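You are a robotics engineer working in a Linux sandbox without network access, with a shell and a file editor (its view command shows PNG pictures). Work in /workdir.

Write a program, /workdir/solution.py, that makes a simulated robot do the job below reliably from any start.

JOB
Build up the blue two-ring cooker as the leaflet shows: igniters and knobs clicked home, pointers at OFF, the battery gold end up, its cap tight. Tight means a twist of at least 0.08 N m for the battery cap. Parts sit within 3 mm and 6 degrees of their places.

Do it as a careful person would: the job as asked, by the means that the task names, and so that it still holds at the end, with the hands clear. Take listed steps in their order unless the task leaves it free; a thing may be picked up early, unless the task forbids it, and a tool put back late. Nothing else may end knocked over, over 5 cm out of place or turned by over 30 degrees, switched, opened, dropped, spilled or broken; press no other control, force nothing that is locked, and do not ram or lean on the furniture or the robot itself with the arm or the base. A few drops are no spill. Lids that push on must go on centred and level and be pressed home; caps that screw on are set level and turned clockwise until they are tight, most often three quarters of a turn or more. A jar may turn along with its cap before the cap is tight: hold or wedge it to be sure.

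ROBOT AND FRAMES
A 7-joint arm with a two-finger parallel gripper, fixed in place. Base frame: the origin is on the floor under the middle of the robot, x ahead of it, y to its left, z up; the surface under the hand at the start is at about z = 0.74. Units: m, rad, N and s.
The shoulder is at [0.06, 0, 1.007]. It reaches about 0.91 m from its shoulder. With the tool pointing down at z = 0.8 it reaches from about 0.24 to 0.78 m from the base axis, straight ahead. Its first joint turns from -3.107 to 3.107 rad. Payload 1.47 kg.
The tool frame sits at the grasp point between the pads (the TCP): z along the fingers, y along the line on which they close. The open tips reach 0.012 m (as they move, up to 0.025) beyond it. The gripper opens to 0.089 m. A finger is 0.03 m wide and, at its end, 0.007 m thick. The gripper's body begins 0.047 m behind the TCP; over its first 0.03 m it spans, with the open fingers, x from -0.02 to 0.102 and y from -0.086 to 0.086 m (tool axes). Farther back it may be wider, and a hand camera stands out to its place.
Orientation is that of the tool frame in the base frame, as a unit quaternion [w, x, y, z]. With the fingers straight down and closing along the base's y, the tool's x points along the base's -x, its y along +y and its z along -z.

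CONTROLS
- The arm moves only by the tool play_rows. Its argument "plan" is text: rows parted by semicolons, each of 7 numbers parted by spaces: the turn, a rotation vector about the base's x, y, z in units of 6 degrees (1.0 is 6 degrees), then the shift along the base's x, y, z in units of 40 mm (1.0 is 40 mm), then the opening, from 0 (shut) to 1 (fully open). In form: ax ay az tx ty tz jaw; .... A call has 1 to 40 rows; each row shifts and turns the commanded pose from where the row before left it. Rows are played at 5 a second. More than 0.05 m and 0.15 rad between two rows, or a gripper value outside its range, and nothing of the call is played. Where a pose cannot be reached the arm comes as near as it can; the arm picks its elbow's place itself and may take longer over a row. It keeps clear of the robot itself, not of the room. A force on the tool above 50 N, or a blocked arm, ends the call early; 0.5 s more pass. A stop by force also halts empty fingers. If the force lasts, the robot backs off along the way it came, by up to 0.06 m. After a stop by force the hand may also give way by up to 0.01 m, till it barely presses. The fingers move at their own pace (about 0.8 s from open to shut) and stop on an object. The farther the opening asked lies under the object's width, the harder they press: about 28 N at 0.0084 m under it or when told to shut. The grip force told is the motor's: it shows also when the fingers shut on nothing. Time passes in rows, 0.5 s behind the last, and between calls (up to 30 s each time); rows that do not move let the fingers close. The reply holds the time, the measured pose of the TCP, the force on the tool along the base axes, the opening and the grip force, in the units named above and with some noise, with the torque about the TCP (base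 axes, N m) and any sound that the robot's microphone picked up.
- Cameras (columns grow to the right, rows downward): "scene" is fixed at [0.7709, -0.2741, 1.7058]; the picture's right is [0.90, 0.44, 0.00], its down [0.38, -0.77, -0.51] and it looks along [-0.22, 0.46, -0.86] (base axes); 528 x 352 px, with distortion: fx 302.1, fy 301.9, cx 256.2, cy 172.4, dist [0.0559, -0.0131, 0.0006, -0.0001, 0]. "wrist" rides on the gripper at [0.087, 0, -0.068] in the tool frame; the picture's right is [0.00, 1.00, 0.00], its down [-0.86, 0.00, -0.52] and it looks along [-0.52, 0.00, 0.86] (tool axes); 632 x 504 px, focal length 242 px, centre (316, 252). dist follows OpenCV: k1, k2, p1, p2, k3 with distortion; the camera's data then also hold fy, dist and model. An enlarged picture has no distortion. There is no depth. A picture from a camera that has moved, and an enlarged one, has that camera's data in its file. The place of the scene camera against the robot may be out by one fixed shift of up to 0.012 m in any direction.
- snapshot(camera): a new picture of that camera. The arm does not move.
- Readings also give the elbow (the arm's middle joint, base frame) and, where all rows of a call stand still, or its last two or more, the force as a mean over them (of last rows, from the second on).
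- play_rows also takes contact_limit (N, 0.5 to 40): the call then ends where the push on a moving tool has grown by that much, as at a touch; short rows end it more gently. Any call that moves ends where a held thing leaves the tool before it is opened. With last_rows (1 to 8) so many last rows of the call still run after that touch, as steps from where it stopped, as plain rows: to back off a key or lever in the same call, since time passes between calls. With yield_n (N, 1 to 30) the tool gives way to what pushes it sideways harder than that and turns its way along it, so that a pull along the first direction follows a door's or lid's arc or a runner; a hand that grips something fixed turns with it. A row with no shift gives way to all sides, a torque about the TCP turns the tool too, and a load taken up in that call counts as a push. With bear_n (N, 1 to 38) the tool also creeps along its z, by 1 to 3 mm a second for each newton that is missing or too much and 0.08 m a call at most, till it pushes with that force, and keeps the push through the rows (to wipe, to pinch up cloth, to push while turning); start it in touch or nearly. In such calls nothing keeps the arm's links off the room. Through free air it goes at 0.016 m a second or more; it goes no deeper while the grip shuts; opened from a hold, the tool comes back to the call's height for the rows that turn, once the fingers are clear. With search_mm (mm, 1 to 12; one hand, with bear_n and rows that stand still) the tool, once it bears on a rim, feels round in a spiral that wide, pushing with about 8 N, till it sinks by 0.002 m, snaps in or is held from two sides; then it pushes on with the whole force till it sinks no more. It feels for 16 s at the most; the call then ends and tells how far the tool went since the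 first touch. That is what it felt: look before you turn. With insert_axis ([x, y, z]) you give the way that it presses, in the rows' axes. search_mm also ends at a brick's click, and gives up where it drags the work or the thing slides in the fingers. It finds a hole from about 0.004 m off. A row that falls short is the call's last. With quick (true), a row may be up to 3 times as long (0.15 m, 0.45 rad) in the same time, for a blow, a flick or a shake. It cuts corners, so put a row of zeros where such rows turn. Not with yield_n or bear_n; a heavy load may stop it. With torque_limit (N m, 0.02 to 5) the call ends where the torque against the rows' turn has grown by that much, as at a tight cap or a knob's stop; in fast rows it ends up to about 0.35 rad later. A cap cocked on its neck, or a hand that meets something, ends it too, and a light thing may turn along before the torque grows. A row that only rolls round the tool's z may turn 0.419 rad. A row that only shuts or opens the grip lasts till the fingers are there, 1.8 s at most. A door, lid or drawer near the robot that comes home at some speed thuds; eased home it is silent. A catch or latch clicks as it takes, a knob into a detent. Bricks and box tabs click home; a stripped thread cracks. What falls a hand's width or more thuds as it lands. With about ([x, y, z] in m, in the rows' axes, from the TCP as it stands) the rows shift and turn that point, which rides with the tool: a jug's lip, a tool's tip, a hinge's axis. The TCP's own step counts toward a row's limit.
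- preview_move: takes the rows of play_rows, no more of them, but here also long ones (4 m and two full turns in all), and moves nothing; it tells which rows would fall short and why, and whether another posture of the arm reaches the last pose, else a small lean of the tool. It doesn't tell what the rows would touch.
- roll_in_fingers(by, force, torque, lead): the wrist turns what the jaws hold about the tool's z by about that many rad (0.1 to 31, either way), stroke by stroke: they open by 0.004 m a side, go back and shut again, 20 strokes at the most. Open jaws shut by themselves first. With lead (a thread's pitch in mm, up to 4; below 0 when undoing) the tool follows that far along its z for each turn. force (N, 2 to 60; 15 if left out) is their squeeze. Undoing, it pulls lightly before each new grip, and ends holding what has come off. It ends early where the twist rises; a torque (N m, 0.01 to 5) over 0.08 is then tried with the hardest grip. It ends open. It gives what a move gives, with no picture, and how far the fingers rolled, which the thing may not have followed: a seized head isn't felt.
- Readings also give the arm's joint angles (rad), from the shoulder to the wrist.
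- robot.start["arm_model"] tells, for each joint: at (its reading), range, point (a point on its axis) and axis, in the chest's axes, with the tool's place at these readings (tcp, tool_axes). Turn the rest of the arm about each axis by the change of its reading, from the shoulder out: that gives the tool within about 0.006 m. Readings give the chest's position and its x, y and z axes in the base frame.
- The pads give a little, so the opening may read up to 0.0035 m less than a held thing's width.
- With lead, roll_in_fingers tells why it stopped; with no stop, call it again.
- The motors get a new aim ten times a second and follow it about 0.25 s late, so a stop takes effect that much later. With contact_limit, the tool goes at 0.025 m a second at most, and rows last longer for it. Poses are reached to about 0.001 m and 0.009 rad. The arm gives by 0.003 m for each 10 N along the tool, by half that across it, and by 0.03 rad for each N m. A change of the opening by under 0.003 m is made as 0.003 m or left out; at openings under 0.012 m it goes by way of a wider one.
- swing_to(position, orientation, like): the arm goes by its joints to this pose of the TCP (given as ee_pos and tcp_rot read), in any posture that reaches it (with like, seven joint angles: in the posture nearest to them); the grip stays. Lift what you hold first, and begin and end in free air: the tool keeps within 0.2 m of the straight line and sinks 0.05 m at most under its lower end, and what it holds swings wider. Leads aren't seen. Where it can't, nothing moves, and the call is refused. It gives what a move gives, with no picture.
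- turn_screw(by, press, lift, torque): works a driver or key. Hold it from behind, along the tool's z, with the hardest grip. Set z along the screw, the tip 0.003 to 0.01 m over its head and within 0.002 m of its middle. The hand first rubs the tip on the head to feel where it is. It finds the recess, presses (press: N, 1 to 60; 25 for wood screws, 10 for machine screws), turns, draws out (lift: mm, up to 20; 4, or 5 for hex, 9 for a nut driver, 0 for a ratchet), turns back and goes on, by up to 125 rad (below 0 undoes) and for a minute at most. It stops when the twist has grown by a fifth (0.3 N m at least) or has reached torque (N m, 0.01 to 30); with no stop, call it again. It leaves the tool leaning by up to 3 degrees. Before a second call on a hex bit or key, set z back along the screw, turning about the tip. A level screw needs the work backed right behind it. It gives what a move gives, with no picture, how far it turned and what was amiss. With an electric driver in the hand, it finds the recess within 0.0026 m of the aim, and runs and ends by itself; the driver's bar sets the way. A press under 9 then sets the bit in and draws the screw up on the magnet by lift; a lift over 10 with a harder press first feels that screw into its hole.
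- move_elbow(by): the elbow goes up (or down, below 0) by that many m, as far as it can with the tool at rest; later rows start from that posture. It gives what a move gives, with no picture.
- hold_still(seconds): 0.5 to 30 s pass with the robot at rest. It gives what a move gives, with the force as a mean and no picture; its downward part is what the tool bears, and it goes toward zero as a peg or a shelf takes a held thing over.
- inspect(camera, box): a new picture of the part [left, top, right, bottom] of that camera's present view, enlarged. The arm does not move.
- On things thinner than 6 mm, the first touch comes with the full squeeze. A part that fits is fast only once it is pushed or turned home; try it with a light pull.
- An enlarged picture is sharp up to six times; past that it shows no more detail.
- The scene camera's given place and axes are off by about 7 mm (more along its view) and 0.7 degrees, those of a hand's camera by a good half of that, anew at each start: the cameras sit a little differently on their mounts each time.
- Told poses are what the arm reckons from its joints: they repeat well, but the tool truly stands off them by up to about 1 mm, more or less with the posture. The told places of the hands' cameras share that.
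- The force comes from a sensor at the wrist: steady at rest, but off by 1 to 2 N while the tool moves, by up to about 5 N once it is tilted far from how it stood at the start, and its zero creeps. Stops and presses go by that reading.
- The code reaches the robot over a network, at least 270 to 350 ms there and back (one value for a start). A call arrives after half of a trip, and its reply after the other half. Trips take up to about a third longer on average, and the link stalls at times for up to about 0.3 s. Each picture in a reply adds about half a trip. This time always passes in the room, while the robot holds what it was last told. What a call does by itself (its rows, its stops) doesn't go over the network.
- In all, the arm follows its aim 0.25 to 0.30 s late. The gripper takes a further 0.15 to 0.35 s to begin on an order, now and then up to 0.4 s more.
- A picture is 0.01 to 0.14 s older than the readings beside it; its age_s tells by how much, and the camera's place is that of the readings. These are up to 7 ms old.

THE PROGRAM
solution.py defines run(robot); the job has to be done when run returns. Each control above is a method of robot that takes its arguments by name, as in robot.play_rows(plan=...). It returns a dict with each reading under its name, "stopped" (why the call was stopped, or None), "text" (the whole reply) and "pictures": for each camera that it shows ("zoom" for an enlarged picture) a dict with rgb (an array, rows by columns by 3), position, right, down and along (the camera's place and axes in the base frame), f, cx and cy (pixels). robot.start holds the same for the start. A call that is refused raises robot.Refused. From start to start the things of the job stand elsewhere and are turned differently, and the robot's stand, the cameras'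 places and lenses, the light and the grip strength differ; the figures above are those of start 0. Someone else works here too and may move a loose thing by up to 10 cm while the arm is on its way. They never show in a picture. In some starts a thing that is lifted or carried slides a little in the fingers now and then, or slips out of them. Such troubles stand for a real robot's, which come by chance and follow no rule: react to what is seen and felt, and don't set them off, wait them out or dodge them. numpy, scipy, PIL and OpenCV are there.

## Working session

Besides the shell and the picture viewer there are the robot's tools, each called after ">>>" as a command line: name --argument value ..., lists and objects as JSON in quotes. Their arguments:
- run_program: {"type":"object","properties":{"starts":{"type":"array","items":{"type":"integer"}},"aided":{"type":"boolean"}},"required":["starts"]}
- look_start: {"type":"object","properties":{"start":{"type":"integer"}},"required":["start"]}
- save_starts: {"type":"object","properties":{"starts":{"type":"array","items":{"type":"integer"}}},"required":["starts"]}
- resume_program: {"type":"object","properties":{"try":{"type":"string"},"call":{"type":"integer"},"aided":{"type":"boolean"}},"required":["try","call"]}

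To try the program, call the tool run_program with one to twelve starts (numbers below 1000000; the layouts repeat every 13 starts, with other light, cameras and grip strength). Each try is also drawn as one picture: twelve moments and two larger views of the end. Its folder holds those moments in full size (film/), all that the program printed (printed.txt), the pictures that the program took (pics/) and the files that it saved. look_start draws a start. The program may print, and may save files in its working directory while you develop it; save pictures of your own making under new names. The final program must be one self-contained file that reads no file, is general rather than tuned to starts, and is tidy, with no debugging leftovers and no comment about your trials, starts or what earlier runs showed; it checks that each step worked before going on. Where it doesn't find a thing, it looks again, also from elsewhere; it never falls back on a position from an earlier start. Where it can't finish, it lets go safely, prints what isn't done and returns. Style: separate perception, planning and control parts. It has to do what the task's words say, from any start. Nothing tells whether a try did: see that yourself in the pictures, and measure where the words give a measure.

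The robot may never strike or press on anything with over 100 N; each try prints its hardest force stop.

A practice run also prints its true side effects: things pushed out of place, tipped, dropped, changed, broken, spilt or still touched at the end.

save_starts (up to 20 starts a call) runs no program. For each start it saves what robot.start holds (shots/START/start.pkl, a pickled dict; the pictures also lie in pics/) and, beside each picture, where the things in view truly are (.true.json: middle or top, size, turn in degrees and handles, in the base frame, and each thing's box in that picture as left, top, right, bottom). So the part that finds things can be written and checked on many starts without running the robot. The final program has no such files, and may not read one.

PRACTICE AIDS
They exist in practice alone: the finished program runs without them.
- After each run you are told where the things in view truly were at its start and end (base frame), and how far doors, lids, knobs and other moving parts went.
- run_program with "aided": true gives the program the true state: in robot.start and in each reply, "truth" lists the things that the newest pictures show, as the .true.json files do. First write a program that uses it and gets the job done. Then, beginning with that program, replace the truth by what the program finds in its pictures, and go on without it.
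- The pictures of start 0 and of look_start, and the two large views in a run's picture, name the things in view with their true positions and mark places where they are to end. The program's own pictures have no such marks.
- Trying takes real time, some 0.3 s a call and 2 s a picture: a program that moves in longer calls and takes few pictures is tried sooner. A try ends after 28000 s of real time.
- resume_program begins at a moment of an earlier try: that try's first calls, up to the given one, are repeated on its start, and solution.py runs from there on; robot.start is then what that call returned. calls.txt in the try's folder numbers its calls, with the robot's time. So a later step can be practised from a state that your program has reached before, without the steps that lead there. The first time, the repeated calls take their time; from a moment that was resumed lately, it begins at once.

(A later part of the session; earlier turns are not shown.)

```bash
cd /workdir; cat src/20_cameras.py src/22_matching.py
```

```text
# ======================================================================================
# Perception: pictures, the cooker's place and the camera's mount
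# ======================================================================================

def ramp(values, low, high):
    return np.clip((values - low) / (high - low), 0, 1)


def find_edges(image, faintest=0.004):
    """Per pixel: how surely a sharp edge runs there, times 1 and times the cosine and sine of its doubled angle."""
    smooth = cv2.GaussianBlur(np.log(image.astype(np.float32) + 45), (0, 0), 0.8)
    across, down = (cv2.Sobel(smooth, cv2.CV_32F, *order, scale=1 / 8) for order in ((1, 0), (0, 1)))
    cosine, sine = (across ** 2 - down ** 2).mean(2), (2 * across * down).mean(2)
    size = np.sqrt(np.hypot(cosine, sine)) + 1e-6
    sharp = np.maximum(0, size - 0.8 * cv2.GaussianBlur(size, (0, 0), 2.5))
    noise = max(faintest, 1.6 * float(np.median(size)))
    strength = sharp ** 2 / (sharp ** 2 + noise ** 2) * (size / cv2.dilate(size, np.ones((3, 3)))) ** 2
    return np.dstack([strength, strength * cosine / size ** 2, strength * sine / size ** 2])


class View:
    """A picture with the pose of its camera; `correction` is the error of the camera's mount."""

    def __init__(self, picture, correction=None, mount=None, gap=Hand.OPEN):
        self.rgb, self.gap = picture["rgb"], gap
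        self.focal, self.centre = picture["f"], np.array([picture["cx"], picture["cy"]]) - 0.5
        if picture.get("dist") is not None:
            lens = np.array([[self.focal, 0, self.centre[0]], [0, self.focal, self.centre[1]], [0, 0, 1]])
            self.rgb = cv2.undistort(self.rgb, lens, np.array(picture["dist"], float))
        axes = np.transpose([picture["right"], picture["down"], picture["along"]])
        self.told = pose(picture["position"], turn(turn_vector(axes)))
        self.camera = self.told if correction is None else self.told @ correction
        self.tool = None if mount is None else self.told @ inverse(mount)
        self.size = np.array(self.rgb.shape[1::-1])

    @property
    def eye(self):
        return self.camera[:3, 3]

    def project(self, points):
        seen = (points - self.eye) @ self.camera[:3, :3]
        return self.focal * seen[..., :2] / np.maximum(seen[..., 2:], 0.01) + self.centre

    def rays(self, pixels):
        slopes = (np.asarray(pixels) - self.centre) / self.focal
        return np.concatenate([slopes, np.ones_like(slopes[..., :1])], -1) @ self.camera[:3, :3].T

    def on_level(self, pixels, height):
        rays = self.rays(pixels)
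        return self.eye + rays * (height - self.eye[2]) / np.minimum(rays[..., 2:], -1e-3)

    def pixel_size(self, point):
        return (point - self.eye) @ self.camera[:3, 2] / self.focal

    def holds(self, pixels, border=2):
        return ((pixels >= border) & (pixels < self.size - 1 - border)).all(-1)

    def shows(self, points):
        """Which of the points are in the picture and not behind the hand."""
        to_tool = inverse(self.tool)
        behind = Hand.hides(apply(to_tool, self.eye), apply(to_tool, points), self.gap, 0.6 * MM)
        return self.holds(self.project(points)) & ~behind

    def covered_by(self, solids, clouds, margin):
        """A mask of the pixels near convex solids, given by their corners, and near clouds of points."""
        mask = np.zeros(self.size[::-1], np.uint8)
        for corners in solids:
            cv2.fillConvexPoly(mask, cv2.convexHull(self.project(corners).astype(np.int32)), 1)
        for cloud in clouds:
            pixels = self.project(cloud)
            mask[*np.round(pixels[self.holds(pixels, 0)]).astype(int).T[::-1]] = 1
        return cv2.dilate(mask, round_kernel(min(round(margin / self.table_pixel), 20))) > 0

    @cached_property
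    def table_pixel(self):
        return self.pixel_size(self.on_level(self.size / 2, TABLE_HEIGHT))

    @cached_property
    def colours(self):
        """How well each pixel fits each of the parts' colours, from 0 to 1, in the light of its surroundings."""
        image = cv2.GaussianBlur(self.rgb, (0, 0), 0.8)
        window = 2 * int(np.clip(0.06 / self.table_pixel / 8, 4, 40)) + 1
        small = cv2.resize(image, None, fx=1 / 8, fy=1 / 8, interpolation=cv2.INTER_AREA)
        small = cv2.medianBlur(cv2.copyMakeBorder(small, *[window] * 4, cv2.BORDER_REFLECT), window)
        surroundings = cv2.resize(small[window:-window, window:-window], tuple(self.size))
        levels = np.log(image.astype(np.float32) + 20)
        relative = levels - np.log(surroundings.astype(np.float32) + 20)
        reddish, yellowish = levels[..., 0] - levels[..., 1], levels[..., 1] - levels[..., 2]
        cooler, lighter = relative[..., 2] - relative[..., 0], relative.mean(2)
        grey = ramp(reddish, 0.24, 0.14) * ramp(yellowish, 0.24, 0.14) * ramp(yellowish, -0.5, -0.3)
        return {"red": ramp(reddish, 0.3, 0.45) * ramp(yellowish, 0.4, 0.25),
                "brass": ramp(yellowish, 0.27, 0.45) * ramp(reddish, 0.02, 0.12),
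                "green": ramp(yellowish - reddish, 0.12, 0.26) * ramp(reddish, 0.14, 0.06),
                "dark": grey * ramp(lighter, -0.25, -0.55),
                "pale": grey * np.maximum(ramp(cooler, 0.02, 0.14) * ramp(lighter, -0.5, -0.25), ramp(lighter, 0.4, 0.7)),
                "white": grey * ramp(lighter, -0.15, 0.15)}

    @cached_property
    def strong_edges(self):
        return find_edges(self.rgb, 0.015)

    def detail(self, mask):
        """How much edge runs in several directions near each pixel; a straight edge counts for little."""
        edges = cv2.GaussianBlur(self.strong_edges * mask[..., None], (0, 0), min(6 * MM / self.table_pixel, 25))
        return edges[..., 0] - 0.85 * np.hypot(edges[..., 1], edges[..., 2])


def blue_mask(rgb):
    red, green, blue = rgb.astype(np.float32).transpose(2, 0, 1)
    return (blue > 1.45 * red + 12) & (blue > 1.12 * green)


def blue_spot(view):
    """Where the largest blue patch of a picture lies at the cooker's height, or None."""
    mask = cv2.morphologyEx(blue_mask(view.rgb).astype(np.uint8), cv2.MORPH_OPEN, np.ones((3, 3)))
    count, labels = cv2.connectedComponents(mask)
    best, best_size = None, 60
    for label in range(1, count):
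        points = view.on_level(np.argwhere(labels == label)[:, ::-1], TABLE_HEIGHT - TABLE_LEVEL)
        spot = np.median(points, axis=0)
        if len(points) > best_size and 0.2 < np.hypot(*spot[:2]) < 1.0:
            best, best_size = spot, len(points)
    return best


def white_dots(view, height):
    """The pixels of round white spots on blue, and their diameters if they lie at that height."""
    red = view.rgb[..., 0].astype(np.float32)
    reach = int(np.clip(9 * MM / view.pixel_size(view.on_level(view.size / 2, height)), 4, 60))
    window = np.ones((2 * reach + 1, 2 * reach + 1), np.uint8)
    contrast = red - cv2.morphologyEx(cv2.GaussianBlur(red, (0, 0), 1), cv2.MORPH_OPEN, window)
    mask = (contrast > np.maximum(20, 0.5 * cv2.dilate(contrast, np.ones((7, 7))))).astype(np.uint8)
    bluish = view.rgb[..., 2] > 1.15 * red
    pixels, diameters = [], []
    for contour in cv2.findContours(mask, cv2.RETR_LIST, cv2.CHAIN_APPROX_NONE)[0]:
        rim = contour[:, 0].astype(float)
        if len(rim) < 10 or not view.holds(rim, 6).all():
            continue
        on_panel = view.on_level(rim, height)
        radii = np.linalg.norm(on_panel - on_panel.mean(0), axis=1)
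        diameter = 2 * radii.mean() + view.pixel_size(on_panel[0])
        if not 3.5 * MM < diameter < 12 * MM or radii.std() > 0.13 * radii.mean():
            continue
        inside = cv2.drawContours(np.zeros_like(mask), [contour], -1, 1, -1)
        near = cv2.dilate(inside, round_kernel(2)) > 0
        ring = (cv2.dilate(inside, round_kernel(5)) > 0) & ~near
        if mask[inside > 0].mean() < 0.95 or bluish[ring].mean() < 0.7:
            continue
        dark, light = np.median(red[ring]), np.median(red[inside > 0])
        weights = np.clip(2 * (red[near] - dark) / max(light - dark, 1) - 0.5, 0, 1)
        pixels.append(np.average(np.argwhere(near)[:, ::-1], axis=0, weights=weights + 1e-9))
        diameters.append(diameter)
    return np.reshape(pixels, (-1, 2)), np.array(diameters)


def cooker_from_dots(view):
    """The cooker's rough pose from the two large and two small dots on its panel, or None."""
    height = TABLE_HEIGHT - TABLE_LEVEL
    pixels, diameters = white_dots(view, height)
    points = view.on_level(pixels, height)
    span = PANEL_DOTS[2] - PANEL_DOTS[0]
    best, best_error = None, 5 * MM
    for left, right in grid(*[np.flatnonzero(diameters > 7 * MM)] * 2):
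        scale = np.linalg.norm(points[right] - points[left]) / np.linalg.norm(span)
        if abs(scale - 1) > 0.12:
            continue
        rotation = shortest_turn(span, points[right] - points[left])
        expected = points[left] + scale * (PANEL_DOTS - PANEL_DOTS[0]) @ rotation.T
        error = np.linalg.norm(expected[:, None] - points, axis=2).min(1).max()
        if error < best_error and rotation[2, 2] > 0:
            first_dot = view.eye + (points[left] - view.eye) / scale
            best, best_error = pose(first_dot - rotation @ PANEL_DOTS[0], rotation), error
    return best


def sighted_dots(view, cooker, tolerance):
    """The panel's dots that a picture shows near their expected places, as (told camera, dot, ray) triples."""
    pixels, diameters = white_dots(view, cooker[2, 3])
    points = view.on_level(pixels, cooker[2, 3])
    sightings = []
    for index, dot in enumerate(PANEL_DOTS):
        misses = np.linalg.norm(points - apply(cooker, dot), axis=1) + ((diameters > 7 * MM) == index % 2)
        if len(misses) and misses.min() < tolerance:
            sightings.append((view.told, dot, np.append((pixels[misses.argmin()] - view.centre) / view.focal, 1)))
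    return sightings


def adjust_cooker(sightings, cooker, correction, mount_spread):
    """Fits the cooker's pose and the mount's error to the sightings; also gives how far each one is missed."""
    cameras, dots, rays = (np.array(column) for column in zip(*sightings))

    def unpack(values):
        return shifted(cooker @ pose(rotation=turn(Z * values[3])), values[:3]), correction @ nudge(values[4:])

    def misses(values):
        frame, error = unpack(values)
        true = cameras @ error
        seen = np.einsum("ni,nij->nj", apply(frame, dots) - true[:, :3, 3], true[:, :3, :3])
        return seen[:, :2] - rays[:, :2] * seen[:, 2:]

    def residuals(values):
        return np.r_[misses(values).ravel() / (0.15 * MM), values[4:7] / mount_spread, values[7:] / (2 * mount_spread)]

    fit = least_squares(residuals, np.zeros(10), loss="soft_l1", f_scale=2, x_scale=MM)
    return *unpack(fit.x), np.linalg.norm(misses(fit.x), axis=1)


# ======================================================================================
# Perception: matching shapes to pictures
# ======================================================================================

# How far a shape may shift and turn while it is fitted.
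FREE = np.array([10 * MM, 10 * MM, 10 * MM, 0.3, 0.3, 0.3])
HELD_FIRMLY = np.array([0.7 * MM, 0.5 * MM, 1.2 * MM, 0.01, 0.02, 0.01])
HELD_LOOSELY = np.array([1.5 * MM, 0.7 * MM, 4 * MM, 0.015, 0.08, 0.015])
# Slides in the fingers that are tried: across and down in millimetres, and a tip in degrees.
SLIDES = np.r_[grid([0], [-7, -3, 0, 3, 7], [-5, 0, 5]), grid([0], [0, 4], [-33, -25, -17, -10, 10, 17, 25, 33]),
               grid([-4, 4], [-3, 3], [0])]


class Cutout:
    """A view's surroundings of a point, at a scale that suits a shape, with the edges in them."""

    BINS = 12

    def __init__(self, view, point, reach, shape):
        self.view = view
        native = view.pixel_size(point)
        self.pixel = max(min(shape.size / 170, 0.6 * MM), 0.8 * native)
        self.scale = native / self.pixel
        half = int(1.1 * (reach + shape.size / 2) / self.pixel) + 8
        self.origin = view.project(point) - half / self.scale
        self.side = 2 * half + 1
        self.edges = find_edges(self.resampled(view.rgb))

    def resampled(self, image):
        image = cv2.GaussianBlur(image.astype(np.float32), (0, 0), max(0.3, 0.45 / self.scale))
        warp = np.c_[np.eye(2) * self.scale, -self.origin * self.scale]
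        return cv2.warpAffine(image, warp, (self.side, self.side), borderMode=cv2.BORDER_REPLICATE)

    def project(self, points):
        return (self.view.project(points) - self.origin) * self.scale

    def outline(self, shape, frame, step, terrain):
        """The shape's visible edges: their points in space, their pixels and their normals in the picture.

        With a terrain, those that it or the hand hides are left out.
        """
        points, tangents = shape.outline(apply(inverse(frame), self.view.eye), step)
        points, tangents = apply(frame, points), tangents @ frame[:3, :3].T
        if terrain is not None:
            seen = self.view.shows(points) & ~terrain.hides(self.view.eye, points)
            points, tangents = points[seen], tangents[seen]
        pixels = self.project(points)
        along = unit(self.project(points + 0.1 * MM * tangents) - pixels)
        return points, pixels, along[:, ::-1] * [1, -1]

    def responses(self, pixels, normals, offsets):
        """How surely an edge with each normal lies at each offset along that normal."""
        spots = (pixels[:, None] + normals[:, None] * offsets[:, None]).astype(np.float32)
        strength, cosine, sine = cv2.remap(self.edges, spots, None, cv2.INTER_LINEAR).transpose(2, 0, 1)
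        agreement = cosine * (normals[:, :1] ** 2 - normals[:, 1:] ** 2) + sine * 2 * normals[:, :1] * normals[:, 1:]
        return strength * np.maximum(0, agreement / (strength + 1e-6)) ** 4

    def coarse_edges(self, factor):
        """Maps, smaller by the factor, of how surely an edge of each direction runs nearby."""
        strength, cosine, sine = self.edges.transpose(2, 0, 1)
        maps = []
        for angle in around(self.BINS):
            agreement = np.maximum(0, (cosine * np.cos(angle) + sine * np.sin(angle)) / (strength + 1e-6))
            response = cv2.GaussianBlur((strength * agreement ** 3).astype(np.float32), (0, 0), 0.7)
            spread = cv2.GaussianBlur(cv2.dilate(response, round_kernel(factor // 2 + 1)), (0, 0), 0.6 * factor)
            maps.append(spread[::factor, ::factor])
        return np.array(maps)


def visible_patches(kind, frame, eye):
    """The colours of a part that face the eye, each with its points in space."""
    own_eye = apply(inverse(frame), eye)
    return [(colour, apply(frame, points[kind.shape.shows(own_eye, points)])) for colour, points in kind.patches]


def rough_poses(kind, cutouts, point, reach, levels):
    """For each rotation, the best pose in which the part rests on one of the levels near the point; best first."""
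    shape = kind.shape
    cell = min(shape.size / 45, 2.2 * MM)
    across = np.arange(-reach, reach + cell / 2, cell)
    offsets = grid(across, across, np.array(levels) - levels[0])
    layers = []
    for cutout in cutouts:
        factor = max(1, round(cell / cutout.pixel))
        colours = [cv2.blur(cutout.resampled(cutout.view.colours[colour]), (factor, factor))[::factor, ::factor]
                   for colour, _ in kind.patches]
        layers.append((cutout, factor, np.array([*cutout.coarse_edges(factor), *colours])))
    found = []
    for rotation in kind.rests:
        middle = np.r_[point[:2], levels[0] - ((shape.sparse - shape.middle) @ rotation[2]).min()]
        frame = pose(middle - rotation @ shape.middle, rotation)
        total = 0
        for cutout, factor, maps in layers:
            _, pixels, normals = cutout.outline(shape, frame, 2 * cell, None)
            layer = np.round(np.arctan2(normals[:, 1], normals[:, 0]) / np.pi * cutout.BINS).astype(int) % cutout.BINS
            weights = np.full(len(layer), 1 / len(layer))
            for index, (_, points) in enumerate(visible_patches(kind, frame, cutout.view.eye)):
                pixels, layer = np.r_[pixels, cutout.project(points)], np.r_[layer, [cutout.BINS + index] * len(points)]
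                weights = np.r_[weights, np.full(len(points), 0.25 / len(kind.patches) / max(1, len(points)))]
            shifts = np.round((cutout.project(middle + offsets) - cutout.project(middle)) / factor).astype(int)
            low = shifts.min(0)
            windows = sliding_window_view(maps, np.ptp(shifts, axis=0)[::-1] + 1, axis=(1, 2))
            corners = np.clip(np.round(pixels / factor).astype(int) + low, 0, np.array(windows.shape[2:0:-1]) - 1)
            scores = np.tensordot(weights.astype(np.float32), windows[layer.astype(int), *corners.T[::-1]], 1)
            total = total + scores[*(shifts - low).T[::-1]]
        found.append((total.max(), shifted(frame, offsets[total.argmax()])))
    return [frame for _, frame in sorted(found, key=lambda entry: -entry[0])]


def refine(shape, frame, cutouts, terrain, spread=FREE, capture=None, pivot=None):
    """Draws the shape's outline onto the edges of all pictures; gives its pose and each picture's own shift.

    `spread` tells how far the part may shift along and turn about each axis of the pivot. Several pictures never
    agree exactly, so each may also shift a little by itself; and each may grow, as size tells little of distance.
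    """
    finest = 1.1 * max(cutout.pixel for cutout in cutouts)
    capture = capture or max(min(shape.size / 30, 3 * MM), 1.5 * finest)
    pivot = pose(apply(frame, shape.middle)) if pivot is None else pivot
    axes = pivot[:3, :3]
    slack = [0.35 * MM, 0.35 * MM, 0.01] if len(cutouts) > 1 else [1e-6, 1e-6, 0.5 * MM / shape.size]
    stiffness = 1 / np.r_[spread, np.tile(slack, len(cutouts))] ** 2
    state = np.zeros(len(stiffness))
    for width in np.r_[np.geomspace(capture, finest, 9), finest, finest]:
        normal, pull = np.diag(stiffness), -stiffness * state
        for index, cutout in enumerate(cutouts):
            points, pixels, normals = cutout.outline(shape, frame, shape.size / 50, terrain)
            if len(points) == 0:
                continue
            own = slice(6 + 3 * index, 9 + 3 * index)
            slopes = np.zeros((len(points), len(state)))
            for axis in range(3):
                moved = cutout.project(points + 0.1 * MM * axes[:, axis]) - pixels
                slopes[:, axis] = np.sum(moved * normals, axis=1) * cutout.pixel / (0.1 * MM)
            slopes[:, 3:6] = np.cross((points - pivot[:3, 3]) @ axes, slopes[:, :3])
            slopes[:, own] = np.c_[normals, np.sum((pixels - pixels.mean(0)) * normals, axis=1) * cutout.pixel]
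            pixels = pixels + normals * (slopes[:, own] @ state[own])[:, None] / cutout.pixel
            offsets = np.linspace(-2.5, 2.5, int(7 * width / cutout.pixel) + 2) * width
            weights = cutout.responses(pixels, normals, offsets / cutout.pixel) * np.exp(-0.5 * (offsets / width) ** 2)
            misses = 1.4 * weights @ offsets / (weights.sum(1) + 1e-6)
            trust = 100 * weights.max(1) / len(points) / width ** 2
            normal, pull = normal + slopes.T @ (slopes * trust[:, None]), pull + slopes.T @ (trust * misses)
        step = np.linalg.solve(normal, pull)
        state += step
        frame = pivot @ nudge(step) @ inverse(pivot) @ frame
        pivot = shifted(pivot, axes @ step[:3])
    return frame, state[6:].reshape(-1, 3)[:, :2]


@dataclass
class Match:
    """A part's pose, with the shares of its outline and of its colours that the pictures bear out."""

    frame: np.ndarray
    edges: float
    colours: float
    evidence: float = 0.0               # the length of the pictures' edges that it explains, less what it misses

    @property
    def score(self):
        return self.edges * (0.5 + min(self.colours, 0.6))

    @property
    def convincing(self):
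        return self.edges > 0.44 and self.colours > 0.25


def rate(kind, frame, cutouts, shifts, terrain):
    shape, offsets = kind.shape, np.linspace(-1.5, 1.5, 7)
    found, visible, whole, evidence, colours = 0, 0, 0, 0, {colour: [] for colour, _ in kind.patches}
    for cutout, shift in zip(cutouts, shifts):
        view = cutout.view
        points, pixels, normals = cutout.outline(shape, frame, shape.size / 70, None)
        weights = np.where(shape.on_silhouette(*(apply(inverse(frame), p) for p in (view.eye, points))), 1, 0.4)
        bearings = (normals @ [1, 1j]) ** 2
        lengthwise = np.real(bearings * np.conj(np.average(bearings, weights=weights)))
        weights *= np.maximum(0.2, 1 - 1.3 * lengthwise)  # any straight edge would pass for a long side
        shown = view.shows(points) & ~terrain.hides(view.eye, points)
        near = (cutout.responses(pixels + shift / cutout.pixel, normals, offsets) * np.exp(-0.12 * offsets ** 2)).max(1)
        found, visible, whole = found + near @ (weights * shown), visible + weights @ shown, whole + weights.sum()
        crowding = np.exp(-cdist(pixels, pixels, "sqeuclidean") * (cutout.pixel * 70 / shape.size) ** 2).sum(1)
        evidence += (near - 0.2) @ (shown / crowding)
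        for colour, points in visible_patches(kind, frame, view.eye):
            pixels = view.project(points[view.shows(points) & ~terrain.hides(view.eye, points)])
            colours[colour] += list(view.colours[colour][*np.round(pixels).astype(int).T[::-1]])
    if "pale" in colours and terrain.is_over_cooker(kind.middle(frame)):
        colours["pale"] = []  # the steel top is just as pale
    shares = [np.mean(values) if values else 0.4 for values in colours.values()]
    return Match(frame, found / max(visible, 0.35 * whole), np.mean(shares), evidence)


def best_match(kind, frames, cutouts, terrain, spread=FREE, pivot=None):
    fits = [refine(kind.shape, frame, cutouts, terrain, spread, pivot=pivot) for frame in frames]
    matches = [rate(kind, frame, cutouts, shifts, terrain) for frame, shifts in fits]
    return max(matches, key=lambda match: match.evidence * (1 + min(match.colours, 0.6)))


def locate(kind, views, point, reach, terrain, hints=()):
    """The pose of a part of that kind, near the point or one of the hinted poses, that fits the pictures best."""
    cutouts = [Cutout(view, point, reach, kind.shape) for view in views]
    levels = terrain.levels_near(point, reach + kind.shape.size / 2)
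    frames = rough_poses(kind, cutouts, point, reach, levels)
    other_way_up = [frame for frame in frames if frame[:3, 2] @ frames[0][:3, 2] < -0.5]
    return best_match(kind, [*hints, *frames[:5], *other_way_up[:2]], cutouts, terrain)


def locate_held(kind, frame, view, terrain):
    """The pose of a part that is expected at `frame` in the fingers, where it may have slid down or tipped."""
    cloud = apply(inverse(view.tool) @ frame, kind.shape.cloud)
    pinched = cloud[Hand.on_pads(cloud, view.gap)]
    downhill = unit(Z - view.tool[2, :3] * [1, 0, 1])
    pinch = view.tool @ pose(pinched.mean(0) if len(pinched) else cloud.mean(0), turn(Y * np.arcsin(downhill[0])))
    cutouts = [Cutout(view, kind.middle(frame), 12 * MM, kind.shape)]
    firm = best_match(kind, [frame], cutouts, terrain, HELD_FIRMLY, pinch)
    frames = [pinch @ pose(np.array([across, 0, down]) * MM, turn(Y * tip * DEG)) @ inverse(pinch) @ frame
              for across, down, tip in SLIDES]
    loose = best_match(kind, frames, cutouts, terrain, HELD_LOOSELY, pinch)
    return loose if loose.edges > firm.edges + 0.06 else firm


class Behind:
    """Stands in for a terrain where a held part may hide things as well."""

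    def __init__(self, terrain, shape, frame):
        self.terrain, self.shape, self.to_shape = terrain, shape, inverse(frame)

    def hides(self, eye, points):
        eye_there, points_there = apply(self.to_shape, eye), apply(self.to_shape, points)
        sight = points_there[:, None] + unit(eye_there - points_there)[:, None] * spaced(0, 0.1, 1.5 * MM)[:, None]
        return self.terrain.hides(eye, points) | self.shape.contains(sight).any(1)


def likely_spots(kind, views, terrain, area, on_cooker):
    """Where the pictures show the colour and the busy edges of a part that is not known yet; likeliest first."""
    cell = 2 * MM
    axes = [np.arange(low, high, cell) for low, high in area.T]
    points = terrain.on_ground(grid(*axes)).reshape(len(axes[0]), len(axes[1]), 3) + Z * kind.showiest_height
    radius = round(kind.shape.radius / cell)
    inner = ring_kernel(radius - 4 if kind is SUPPORT else 0, radius + 1)
    outer = ring_kernel(radius + 3, radius + 8)
    body = [] if on_cooker else [apply(terrain.cooker, grid(*BODY_OUTLINE.T, [BOARD_LEVEL, 0]))]
    parts = [apply(frame, shape.cloud) for shape, frame in terrain.things]
    fixtures = [apply(terrain.cooker, shape.sparse + at) for shape, at in FIXTURES if shape is not DISC_SHAPE]
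    total, weight = np.zeros(points.shape[:2]), np.zeros(points.shape[:2])
    for view in views:
        fingers = [apply(view.tool, grid(*box.T)) for box in Hand.finger_boxes(view.gap)[[0, 1, 4, 5]]]
        free = ~view.covered_by(fingers + body, parts, 3 * MM)
        layers = [free, free * sum(view.colours[colour] for colour, _ in kind.patches if colour != "white"),
                  view.detail(free & ~view.covered_by([], fixtures, 2.5 * MM))]
        pixels = view.project(points).astype(np.float32)
        seen, colour, detail = cv2.split(cv2.remap(cv2.blur(np.float32(np.dstack(layers)), (3, 3)), pixels, None,
                                                   cv2.INTER_LINEAR))
        standing_out = cv2.filter2D(colour, -1, inner) - cv2.filter2D(colour, -1, outer)
        seen = cv2.filter2D(seen, -1, inner) ** 2
        total += seen * (np.maximum(standing_out, 0) + 0.15) * (cv2.filter2D(detail, -1, inner) + 0.003)
        weight += seen
    likeness = np.float32(total / (weight + 0.5))
    peaks = (likeness == cv2.dilate(likeness, round_kernel(max(8, radius // 2)))) & (likeness > 0.001)
    peaks[:, 0] = False
    peaks &= terrain.clearance(points) > -25 * MM
    return points[peaks][np.argsort(-likeness[peaks])]


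def find_parts(kind, count, views, terrain, area, on_cooker=False, ruled_out=()):
    """Up to `count` matches of that kind in the area of the cooker's frame, best first."""
    matches = []
    spots = [spot for spot in likely_spots(kind, views, terrain, area, on_cooker)
             if all(np.linalg.norm((spot - other)[:2]) > 12 * MM for other in ruled_out)]
    for spot in spots[:6 + 2 * count]:
        good = [view for view in views if view.shows(spot[None])[0] and not terrain.hides(view.eye, spot[None])[0]]
        good.sort(key=lambda view: np.abs(view.project(spot) / view.size - 0.5).max())
        if good and all(np.linalg.norm((spot - kind.middle(other.frame))[:2]) > kind.shape.radius for other in matches):
            matches.append(locate(kind, good[:2], spot, 6 * MM + 0.3 * kind.shape.height, terrain))
            matches.sort(key=lambda match: -match.score)
            if len(matches) >= count and matches[count - 1].score > 0.6:
                break
    return matches
```

```bash
cd /workdir; cat src/30_space.py src/32_grasps.py src/40_control.py
```

```text
# ======================================================================================
# Planning: free space, ways through it and places to look from
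# ======================================================================================

class Space:
    """Tells where the arm can go, and by which way."""

    COLUMN_RADIUS = 0.115
    LINK_RADIUS = 0.06
    TRAVEL_ROOM = 0.02
    LOOKOUT_RINGS = ((88, 1), (75, 8), (62, 12), (50, 16), (38, 16))

    def __init__(self, kinematics, terrain):
        self.kinematics, self.terrain = kinematics, terrain

    def postures(self, tools, gap=Hand.OPEN):
        """A posture for each pose and its cost, which is infinite where the arm can't go or would hit something."""
        joints, reached = self.kinematics.solve(tools)
        points = self.kinematics.forward(joints)[1]
        links = np.stack([points[:, 5], (2 * points[:, 5] + points[:, 3]) / 3, carried(tools, -0.24 * Z[None])[:, 0]], 1)
        reached &= self.terrain.clearance(links, 55).min(1) > self.LINK_RADIUS
        hand = carried(tools, Hand.body_points(gap)[::7]) - self.kinematics.shoulder
        reached &= np.hypot(hand[..., 0], hand[..., 1]).min(1) > self.COLUMN_RADIUS
        reached &= joints[:, 1] > -0.75
        return joints, np.where(reached, self.kinematics.strain(joints), np.inf)

    def way(self, start, joints, goal, goal_joints, riders):
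        """Poses from start to goal that turn the wrist the right way round and lift the riders over the terrain."""
        count = int(max(np.linalg.norm(goal[:3, 3] - start[:3, 3]) / 0.03, abs(goal_joints - joints).max() / 0.1)) + 2
        path = self.kinematics.forward(np.linspace(joints, goal_joints, count))[0]
        line = np.linspace(start[:3, 3], goal[:3, 3], count)
        outward = (line - self.kinematics.shoulder) * [1, 1, 0]
        radii = np.linalg.norm(outward, axis=1)
        least = np.minimum(np.linspace(radii[0], radii[-1], count), 0.45)
        path[:, :3, 3] = line + unit(outward) * np.maximum(0, least - radii)[:, None]
        path[0], path[-1] = start, goal
        lift = np.maximum(0, self.TRAVEL_ROOM - self.terrain.room(path, riders, 20))
        lift = np.max([lift, np.r_[lift[1:], 0], np.r_[0, lift[:-1]]], axis=0)
        heights = path[:, 2, 3] + lift
        path[:, 2, 3] = np.minimum(np.maximum.accumulate(heights), np.maximum.accumulate(heights[::-1])[::-1])
        return [*path, goal]

    def lookouts(self, point, distance, mount, joints, wish, heading):
        """Poses and postures that have the point in the free part of the picture, best first.

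        `wish` gives a cost for each direction from the point to the camera; the tool's x is drawn to `heading`.
        """
        directions = np.array([direction_at(azimuth, rise * DEG) for rise, count in self.LOOKOUT_RINGS
                               for azimuth in around(count)])
        costs = wish(directions)
        aim = mount[:3, :3] @ unit(np.array([0, -0.3, 1]))
        tools, tool_costs = [], []
        for index in np.argsort(costs)[:28]:
            upright = shortest_turn(-Z, -directions[index]) @ FINGERS_DOWN @ shortest_turn(aim, Z)
            for rotation in turn(np.outer(around(10), directions[index])) @ upright:
                tools.append(pose(point + distance * directions[index] - rotation @ mount[:3, 3], rotation))
                tool_costs.append(costs[index])
        tools = np.array(tools)
        postures, strain = self.postures(tools)
        free = self.terrain.room(tools, Hand.outer_points(Hand.OPEN), 20) > self.TRAVEL_ROOM
        total = strain + tool_costs + 0.06 * abs(postures - joints).sum(1) - tools[:, :3, 0] @ heading
        total[~free] = np.inf
        return [(tools[index], postures[index]) for index in np.argsort(total)[:12] if np.isfinite(total[index])]


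# ======================================================================================
# Planning: how to take a part and where to put it
# ======================================================================================

@dataclass
class Move:
    """A part is taken with the tool at `grasp` in the part's frame, and brought to `place`."""

    grasp: np.ndarray
    width: float
    place: Place
    cost: float


class Planner:
    """Finds holds on a part that suit both where it lies and where it goes, by way of a rest if there are none."""

    HOVER = 55 * MM
    STEEPEST, STEEPEST_CLOSING = 68 * DEG, 46 * DEG
    LEAST_ROOM = 0.5 * MM
    REST_COST = 2.5

    def __init__(self, space, kind):
        self.space, self.terrain, self.kind = space, space.terrain, kind
        self.ends = np.cumsum([0] + [len(grips.costs) for grips in kind.grips])
        self.own_costs = np.concatenate([grips.costs for grips in kind.grips])
        self.own_costs -= self.own_costs.min()

    def _arm_costs(self, tools, slant):
        """What it costs the arm to hold the tool in each pose, and to hover before it."""
        tilts, closing_tilts = angle_between(tools[:, :3, 2], -Z), abs(angle_between(tools[:, :3, 1], Z) - np.pi / 2)
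        costs = np.full(len(tools), np.inf)
        usable = (tilts < min(slant, self.STEEPEST) + 0.01) & (closing_tilts < self.STEEPEST_CLOSING)
        if usable.any():
            hovers = tools[usable] @ pose(-Z * self.HOVER)
            strain = self.space.postures(np.concatenate([tools[usable], hovers]), 30 * MM)[1].reshape(2, -1).max(0)
            costs[usable] = strain + 0.6 * tilts[usable] ** 2 + 0.8 * closing_tilts[usable]
        return costs

    def _room_costs(self, tool, shifts, width, slack):
        """What it costs that the hand comes close to other things, for each shift of the tool's pose."""
        fingers = apply(tool, Hand.closing_points(width))
        body = apply(tool, Hand.body_points(Hand.opening_for(width)))
        body = body[self.terrain.clearance(body, 40) < 45 * MM]
        costs = np.zeros(len(shifts))
        for points, spread, least, weight in ((fingers, 1, self.LEAST_ROOM, 0.3), (body, 7, 4 * MM, 0.5)):
            left = np.isfinite(costs)
            if len(points) and left.any():
                near, wide = (self.terrain.shifted_room(points, shifts[left], s) - least for s in (spread, 2 * spread + 1))
                tight = ramp(near, 3 * least, 0) + 2 * ramp(wide, 0, -3 * MM) + 2 * ramp(near, 0, -slack - 1e-6)
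                costs[left] += np.where(near > -slack, weight * tight, np.inf)
        return costs

    def grip_costs(self, place, wanted, refused=()):
        """For each wanted grip: its least cost on a part in that place, and the tool's pose that has it."""
        costs, tools = np.full(self.ends[-1], np.inf), np.zeros((self.ends[-1], 4, 4))
        options = []
        for grips, first, last in zip(self.kind.grips, self.ends, self.ends[1:]):
            chosen = np.flatnonzero(wanted[first:last] & ((abs(grips.places[:, 0]) < MM) | (not place.on_axis)))
            if len(chosen):
                centre = grips.places[chosen].mean(0)
                options += [(grips, first + chosen, (grips.places[chosen] - centre) @ frame[:3, :3].T,
                             frame @ pose(centre, grips.rotation)) for frame in place.frame @ grips.handle.frames]
        if not options:
            return costs, tools
        centred = np.array([tool for *_, tool in options])
        arm_costs = self._arm_costs(centred, place.slant)
        for tool in refused:
            arm_costs[np.linalg.norm(centred[:, :3, :3] - tool[:3, :3], axis=(1, 2)) < 0.3] = np.inf
        for index in np.argsort(arm_costs)[:np.isfinite(arm_costs).sum()]:
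            grips, numbers, shifts, tool = options[index]
            open_ones = costs[numbers] > arm_costs[index]
            numbers, shifts = numbers[open_ones], shifts[open_ones]
            total = arm_costs[index] + self._room_costs(tool, shifts, grips.handle.width, place.slack)
            better = total < costs[numbers]
            costs[numbers[better]], tools[numbers[better]] = total[better], tool
            tools[numbers[better], :3, 3] += shifts[better]
        return costs, tools

    def rests(self, near, rotations):
        """Places on bare ground, handy for the arm, where the part can be set down to be taken anew."""
        kind, places = self.kind, []
        points, radii = self.terrain.bare_spots()
        reach = np.linalg.norm((points - self.space.kinematics.shoulder)[:, :2], axis=1)
        merit = np.minimum(radii, 45 * MM) - 0.1 * abs(reach - 0.48) - 0.015 * np.linalg.norm(points - near, axis=1)
        footprint = np.linalg.norm((kind.shape.sparse - kind.shape.middle) @ rotations[0][:2].T, axis=1).max()
        merit[radii < footprint + 8 * MM] = -np.inf
        for _ in range(4):
            if np.isfinite(merit.max()):
                point = points[merit.argmax()]
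                merit[np.linalg.norm(points - point, axis=1) < 0.1] = -np.inf
                places += [Place(kind.squared(kind.resting(rotation, point), self.terrain.cooker)) for rotation in rotations]
        return places

    def _best_onward(self, place, onward):
        """The least cost of going on from a place, given each grip's cost from there on."""
        total = self.own_costs + onward
        return (total + self.grip_costs(place, np.isfinite(total))[0]).min()

    def first_move(self, frame, seat, refused=()):
        """The first move of the cheapest way from the part's pose to its seat, or None."""
        return self._first_move(Place(frame), seat, refused) or self._first_move(Place(frame, 2.5 * MM), seat, refused)

    def _first_move(self, origin, seat, refused):
        frame, every = origin.frame, np.ones(self.ends[-1], bool)
        taking, tools = self.grip_costs(origin, every, refused)
        taking += self.own_costs
        onward, goals = self.grip_costs(seat, every)[0], np.full(self.ends[-1], seat)
        for rotations in self.kind.layovers:
            if (taking + onward).min() < self.REST_COST + 1.5:
                break
            rests = self.rests(frame[:3, 3], rotations)
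            values = np.array([self.REST_COST + self._best_onward(rest, onward) for rest in rests])
            wanted = np.isfinite(taking) | (rotations is not self.kind.layovers[-1])
            for index in np.argsort(values)[:min(6, np.isfinite(values).sum())]:
                total = values[index] + self.grip_costs(rests[index], wanted)[0]
                goals[total < onward] = rests[index]
                onward = np.minimum(onward, total)
        best = np.argmin(taking + onward)
        if np.isinf(taking[best] + onward[best]):
            return None
        width = self.kind.grips[np.searchsorted(self.ends, best, "right") - 1].handle.width
        return Move(inverse(frame) @ tools[best], width, goals[best], taking[best] + onward[best])

    def put_downs(self, grasp, width, place):
        """The poses that a part in that grasp can take at the place, best first."""
        frames = place.frame @ self.kind.alike
        tools = frames @ grasp
        costs = self._arm_costs(tools, place.slant + 15 * DEG)
        for index in np.flatnonzero(np.isfinite(costs)):
            costs[index] += self._room_costs(tools[index], np.zeros((1, 3)), width, place.slack + 1.5 * MM)[0]
        return frames[np.argsort(costs)[:np.isfinite(costs).sum()]]


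# ======================================================================================
# Control: the arm
# ======================================================================================

class Arm:
    """Moves the tool along poses, works the gripper and takes pictures."""

    ROW_SHIFT, ROW_TURN, ROWS_PER_CALL = 0.04, 6 * DEG, 40
    GIVE = np.array([0.2, 0.2, 0.3]) * MM  # by which the arm gives for each newton

    def __init__(self, robot):
        self.robot = robot
        self.jaw = 1.0
        self.clicks = 0
        self._read(robot.start)
        self.idle_force = self.force
        self.lens = View(robot.start["pictures"]["wrist"])
        self.told_mounts = [inverse(self.tool) @ self.lens.told]
        self.correction = np.eye(4)

    @property
    def told_mount(self):
        """The camera's place on the tool as the readings tell it, averaged over all pictures."""
        mounts = np.array(self.told_mounts)
        return pose(np.median(mounts[:, :3, 3], axis=0), Rotation.from_matrix(mounts[:, :3, :3]).mean().as_matrix())

    @property
    def mount(self):
        return self.told_mount @ self.correction

    @property
    def push(self):
        return self.force - self.idle_force

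    def _read(self, reply):
        """Takes over the readings of a reply; gives why the call was stopped, or None."""
        self.reply = reply  #DEV
        self.tool = pose(reply["ee_pos"], Rotation.from_quat(np.roll(reply["tcp_rot"], -1)).as_matrix())
        self.joints = np.array(reply["joint angles"])
        self.force = np.array(reply["ft_force"])
        self.gap = reply["finger_gap"]
        self.clicks += any(sound in str(reply.get("heard")) for sound in ("snap", "click"))
        if "left the tool" in str(reply.get("stopped")):
            raise Slipped("it slipped out of the fingers")
        return reply.get("stopped")

    def _rows(self, path, stride):
        rows, last = [], self.tool
        for frame in path:
            shift, twist = frame[:3, 3] - last[:3, 3], turn_vector(frame[:3, :3] @ last[:3, :3].T)
            count = int(max(np.linalg.norm(shift) / stride, np.linalg.norm(twist) / 0.13)) + 1
            if np.linalg.norm(shift) + np.linalg.norm(twist) > 1e-5:
                rows += [np.r_[twist / self.ROW_TURN, shift / self.ROW_SHIFT] / count] * count
            last = frame
        return rows

    def _plan(self, rows):
        return "; ".join(" ".join(f"{value:.5f}" for value in (*row, self.jaw)) for row in rows)

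    def follow(self, path, stride=0.04, rest=0, **options):
        """Plays the poses, then `rest` rows that stand still; gives why it was stopped, or None."""
        rows = self._rows(path, stride) + [np.zeros(6)] * rest
        for first in range(0, len(rows), self.ROWS_PER_CALL):
            stop = self._read(self.robot.play_rows(plan=self._plan(rows[first:first + self.ROWS_PER_CALL]), **options))
            if stop:
                return stop
        return None

    def rise(self, height, stride=8 * MM):
        self.follow([shifted(self.tool, Z * height)], stride)

    def step(self, shift, rows=1):
        """Shifts the pose that the arm is told to hold, whatever it gives under a load, and lets it come to rest."""
        plan = self._plan([np.r_[0, 0, 0, shift / self.ROW_SHIFT / rows]] * rows + [np.zeros(6)] * 2)
        return self._read(self.robot.play_rows(plan=plan))

    def creep(self, goal, limit=3.0):
        """Goes straight to the pose, the last stretch slowly; tells whether it ended at a touch."""
        way = goal[:3, 3] - self.tool[:3, 3]
        if np.linalg.norm(way) > 12 * MM:
            if self.follow([shifted(goal, -8 * MM * unit(way))], 5 * MM, rest=1, contact_limit=limit + 1):
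                return True
        return self.follow([goal], 1.3 * MM, rest=1, contact_limit=limit) is not None

    def settle(self, goal):
        """Brings the tool as close to a pose in free air as it gets."""
        for _ in range(3):
            if self.miss(goal) > 0.55 * MM:
                self.follow([goal], 5 * MM, rest=2)

    def open_to(self, gap):
        self.jaw = min(1.0, gap / Hand.OPEN)
        self.follow([], rest=2)

    def tare(self):
        """Takes the present reading as that of a tool which touches nothing."""
        self.follow([], rest=2)
        self.idle_force = self.force

    def push_down(self, force, way):
        """Presses down with up to that force, till it has sunk by `way` or hears a click; gives the force it came to."""
        start, clicks, told = self.tool[:3, 3], self.clicks, np.zeros(3)
        for _ in range(30):
            left = way - (start[2] - self.tool[2, 3])
            if self.push[2] > force - 1.5 or left < 0.3 * MM or self.clicks > clicks:
                break
            down = np.clip(min((force - self.push[2]) * self.GIVE[2], left), 0.7 * MM, 2.5 * MM)
            shift = np.r_[np.clip((self.GIVE * self.push)[:2], -1.5 * MM, 1.5 * MM), -down]
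            told += shift
            if self.step(shift):
                return 0.0
        reached = self.push[2]
        log('   pushed', self.push, round((start[2] - self.tool[2, 3]) * 1000, 1))  #DEV
        if np.linalg.norm(self.push) > 2.0:
            self.step(self.tool[:3, 3] - start - told, 3)
        return reached

    def feel_in(self, force, width):
        """Bears down and feels round in a spiral till the held part sinks, and eases off."""
        stop = self.follow([], rest=2, bear_n=force, search_mm=width / MM, insert_axis=[0, 0, -1])
        log('   felt', stop, self.push, self.reply['text'].split('\n')[-2:])  #DEV
        for _ in range(3):
            if np.linalg.norm(self.push) > 2.0:
                self.step(self.GIVE * self.push)

    def roll(self, angle, torque, pitch):
        """Turns the held part along its thread; gives how far the fingers rolled and whether the torque was reached."""
        reply = self.robot.roll_in_fingers(by=angle, torque=torque, lead=np.sign(angle) * pitch / MM)
        stop = self._read(reply)
        log('   rolled', reply.get("fingers rolled"), stop, self.gap)  #DEV
        return abs(reply.get("fingers rolled", 0.0)), "torque asked" in str(stop)

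    def can_follow(self, path):
        """Asks the robot whether it would reach every pose."""
        step = len(path) // self.ROWS_PER_CALL + 1
        frames = [self.tool, *path[::-1][::step][::-1]]
        rows = [np.r_[turn_vector(b[:3, :3] @ a[:3, :3].T) / self.ROW_TURN, (b[:3, 3] - a[:3, 3]) / self.ROW_SHIFT]
                for a, b in zip(frames, frames[1:])]
        try:
            return "every row is in reach" in self.robot.preview_move(plan=self._plan(rows))["text"]
        except self.robot.Refused:
            return False

    def swing(self, goal, joints):
        """Goes to the pose by the joints; False where the robot finds no way."""
        quaternion = np.roll(Rotation.from_matrix(goal[:3, :3]).as_quat(), 1)
        try:
            self._read(self.robot.swing_to(position=goal[:3, 3].tolist(), orientation=quaternion.tolist(),
                                           like=joints.tolist()))
        except self.robot.Refused:
            return False
        return True

    def miss(self, goal):
        """How far the tool is from a pose, with a degree counted as a millimetre."""
        twist = turn_vector(goal[:3, :3] @ self.tool[:3, :3].T)
        return max(np.linalg.norm(goal[:3, 3] - self.tool[:3, 3]), np.linalg.norm(twist) / DEG * MM)

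    def snapshot(self):
        return View(self.robot.snapshot(camera="wrist")["pictures"]["wrist"], self.correction)

    def close_up(self, point, width):
        """An enlarged picture from the hand's camera that is about that wide at the point."""
        self.lens.camera = self.tool @ self.mount
        half = np.clip(width / 2 / self.lens.pixel_size(point) / self.lens.size[0], 1 / 12, 1 / 2) * self.lens.size
        middle = np.clip(self.lens.project(point), half, self.lens.size - half)
        box = [int(round(value)) for value in (*(middle - half), *(middle + half))]
        picture = self.robot.inspect(camera="wrist", box=box)["pictures"]["zoom"]
        view = View(picture, self.correction, self.told_mount, self.gap)
        self.told_mounts.append(inverse(self.tool) @ view.told)
        return view
```

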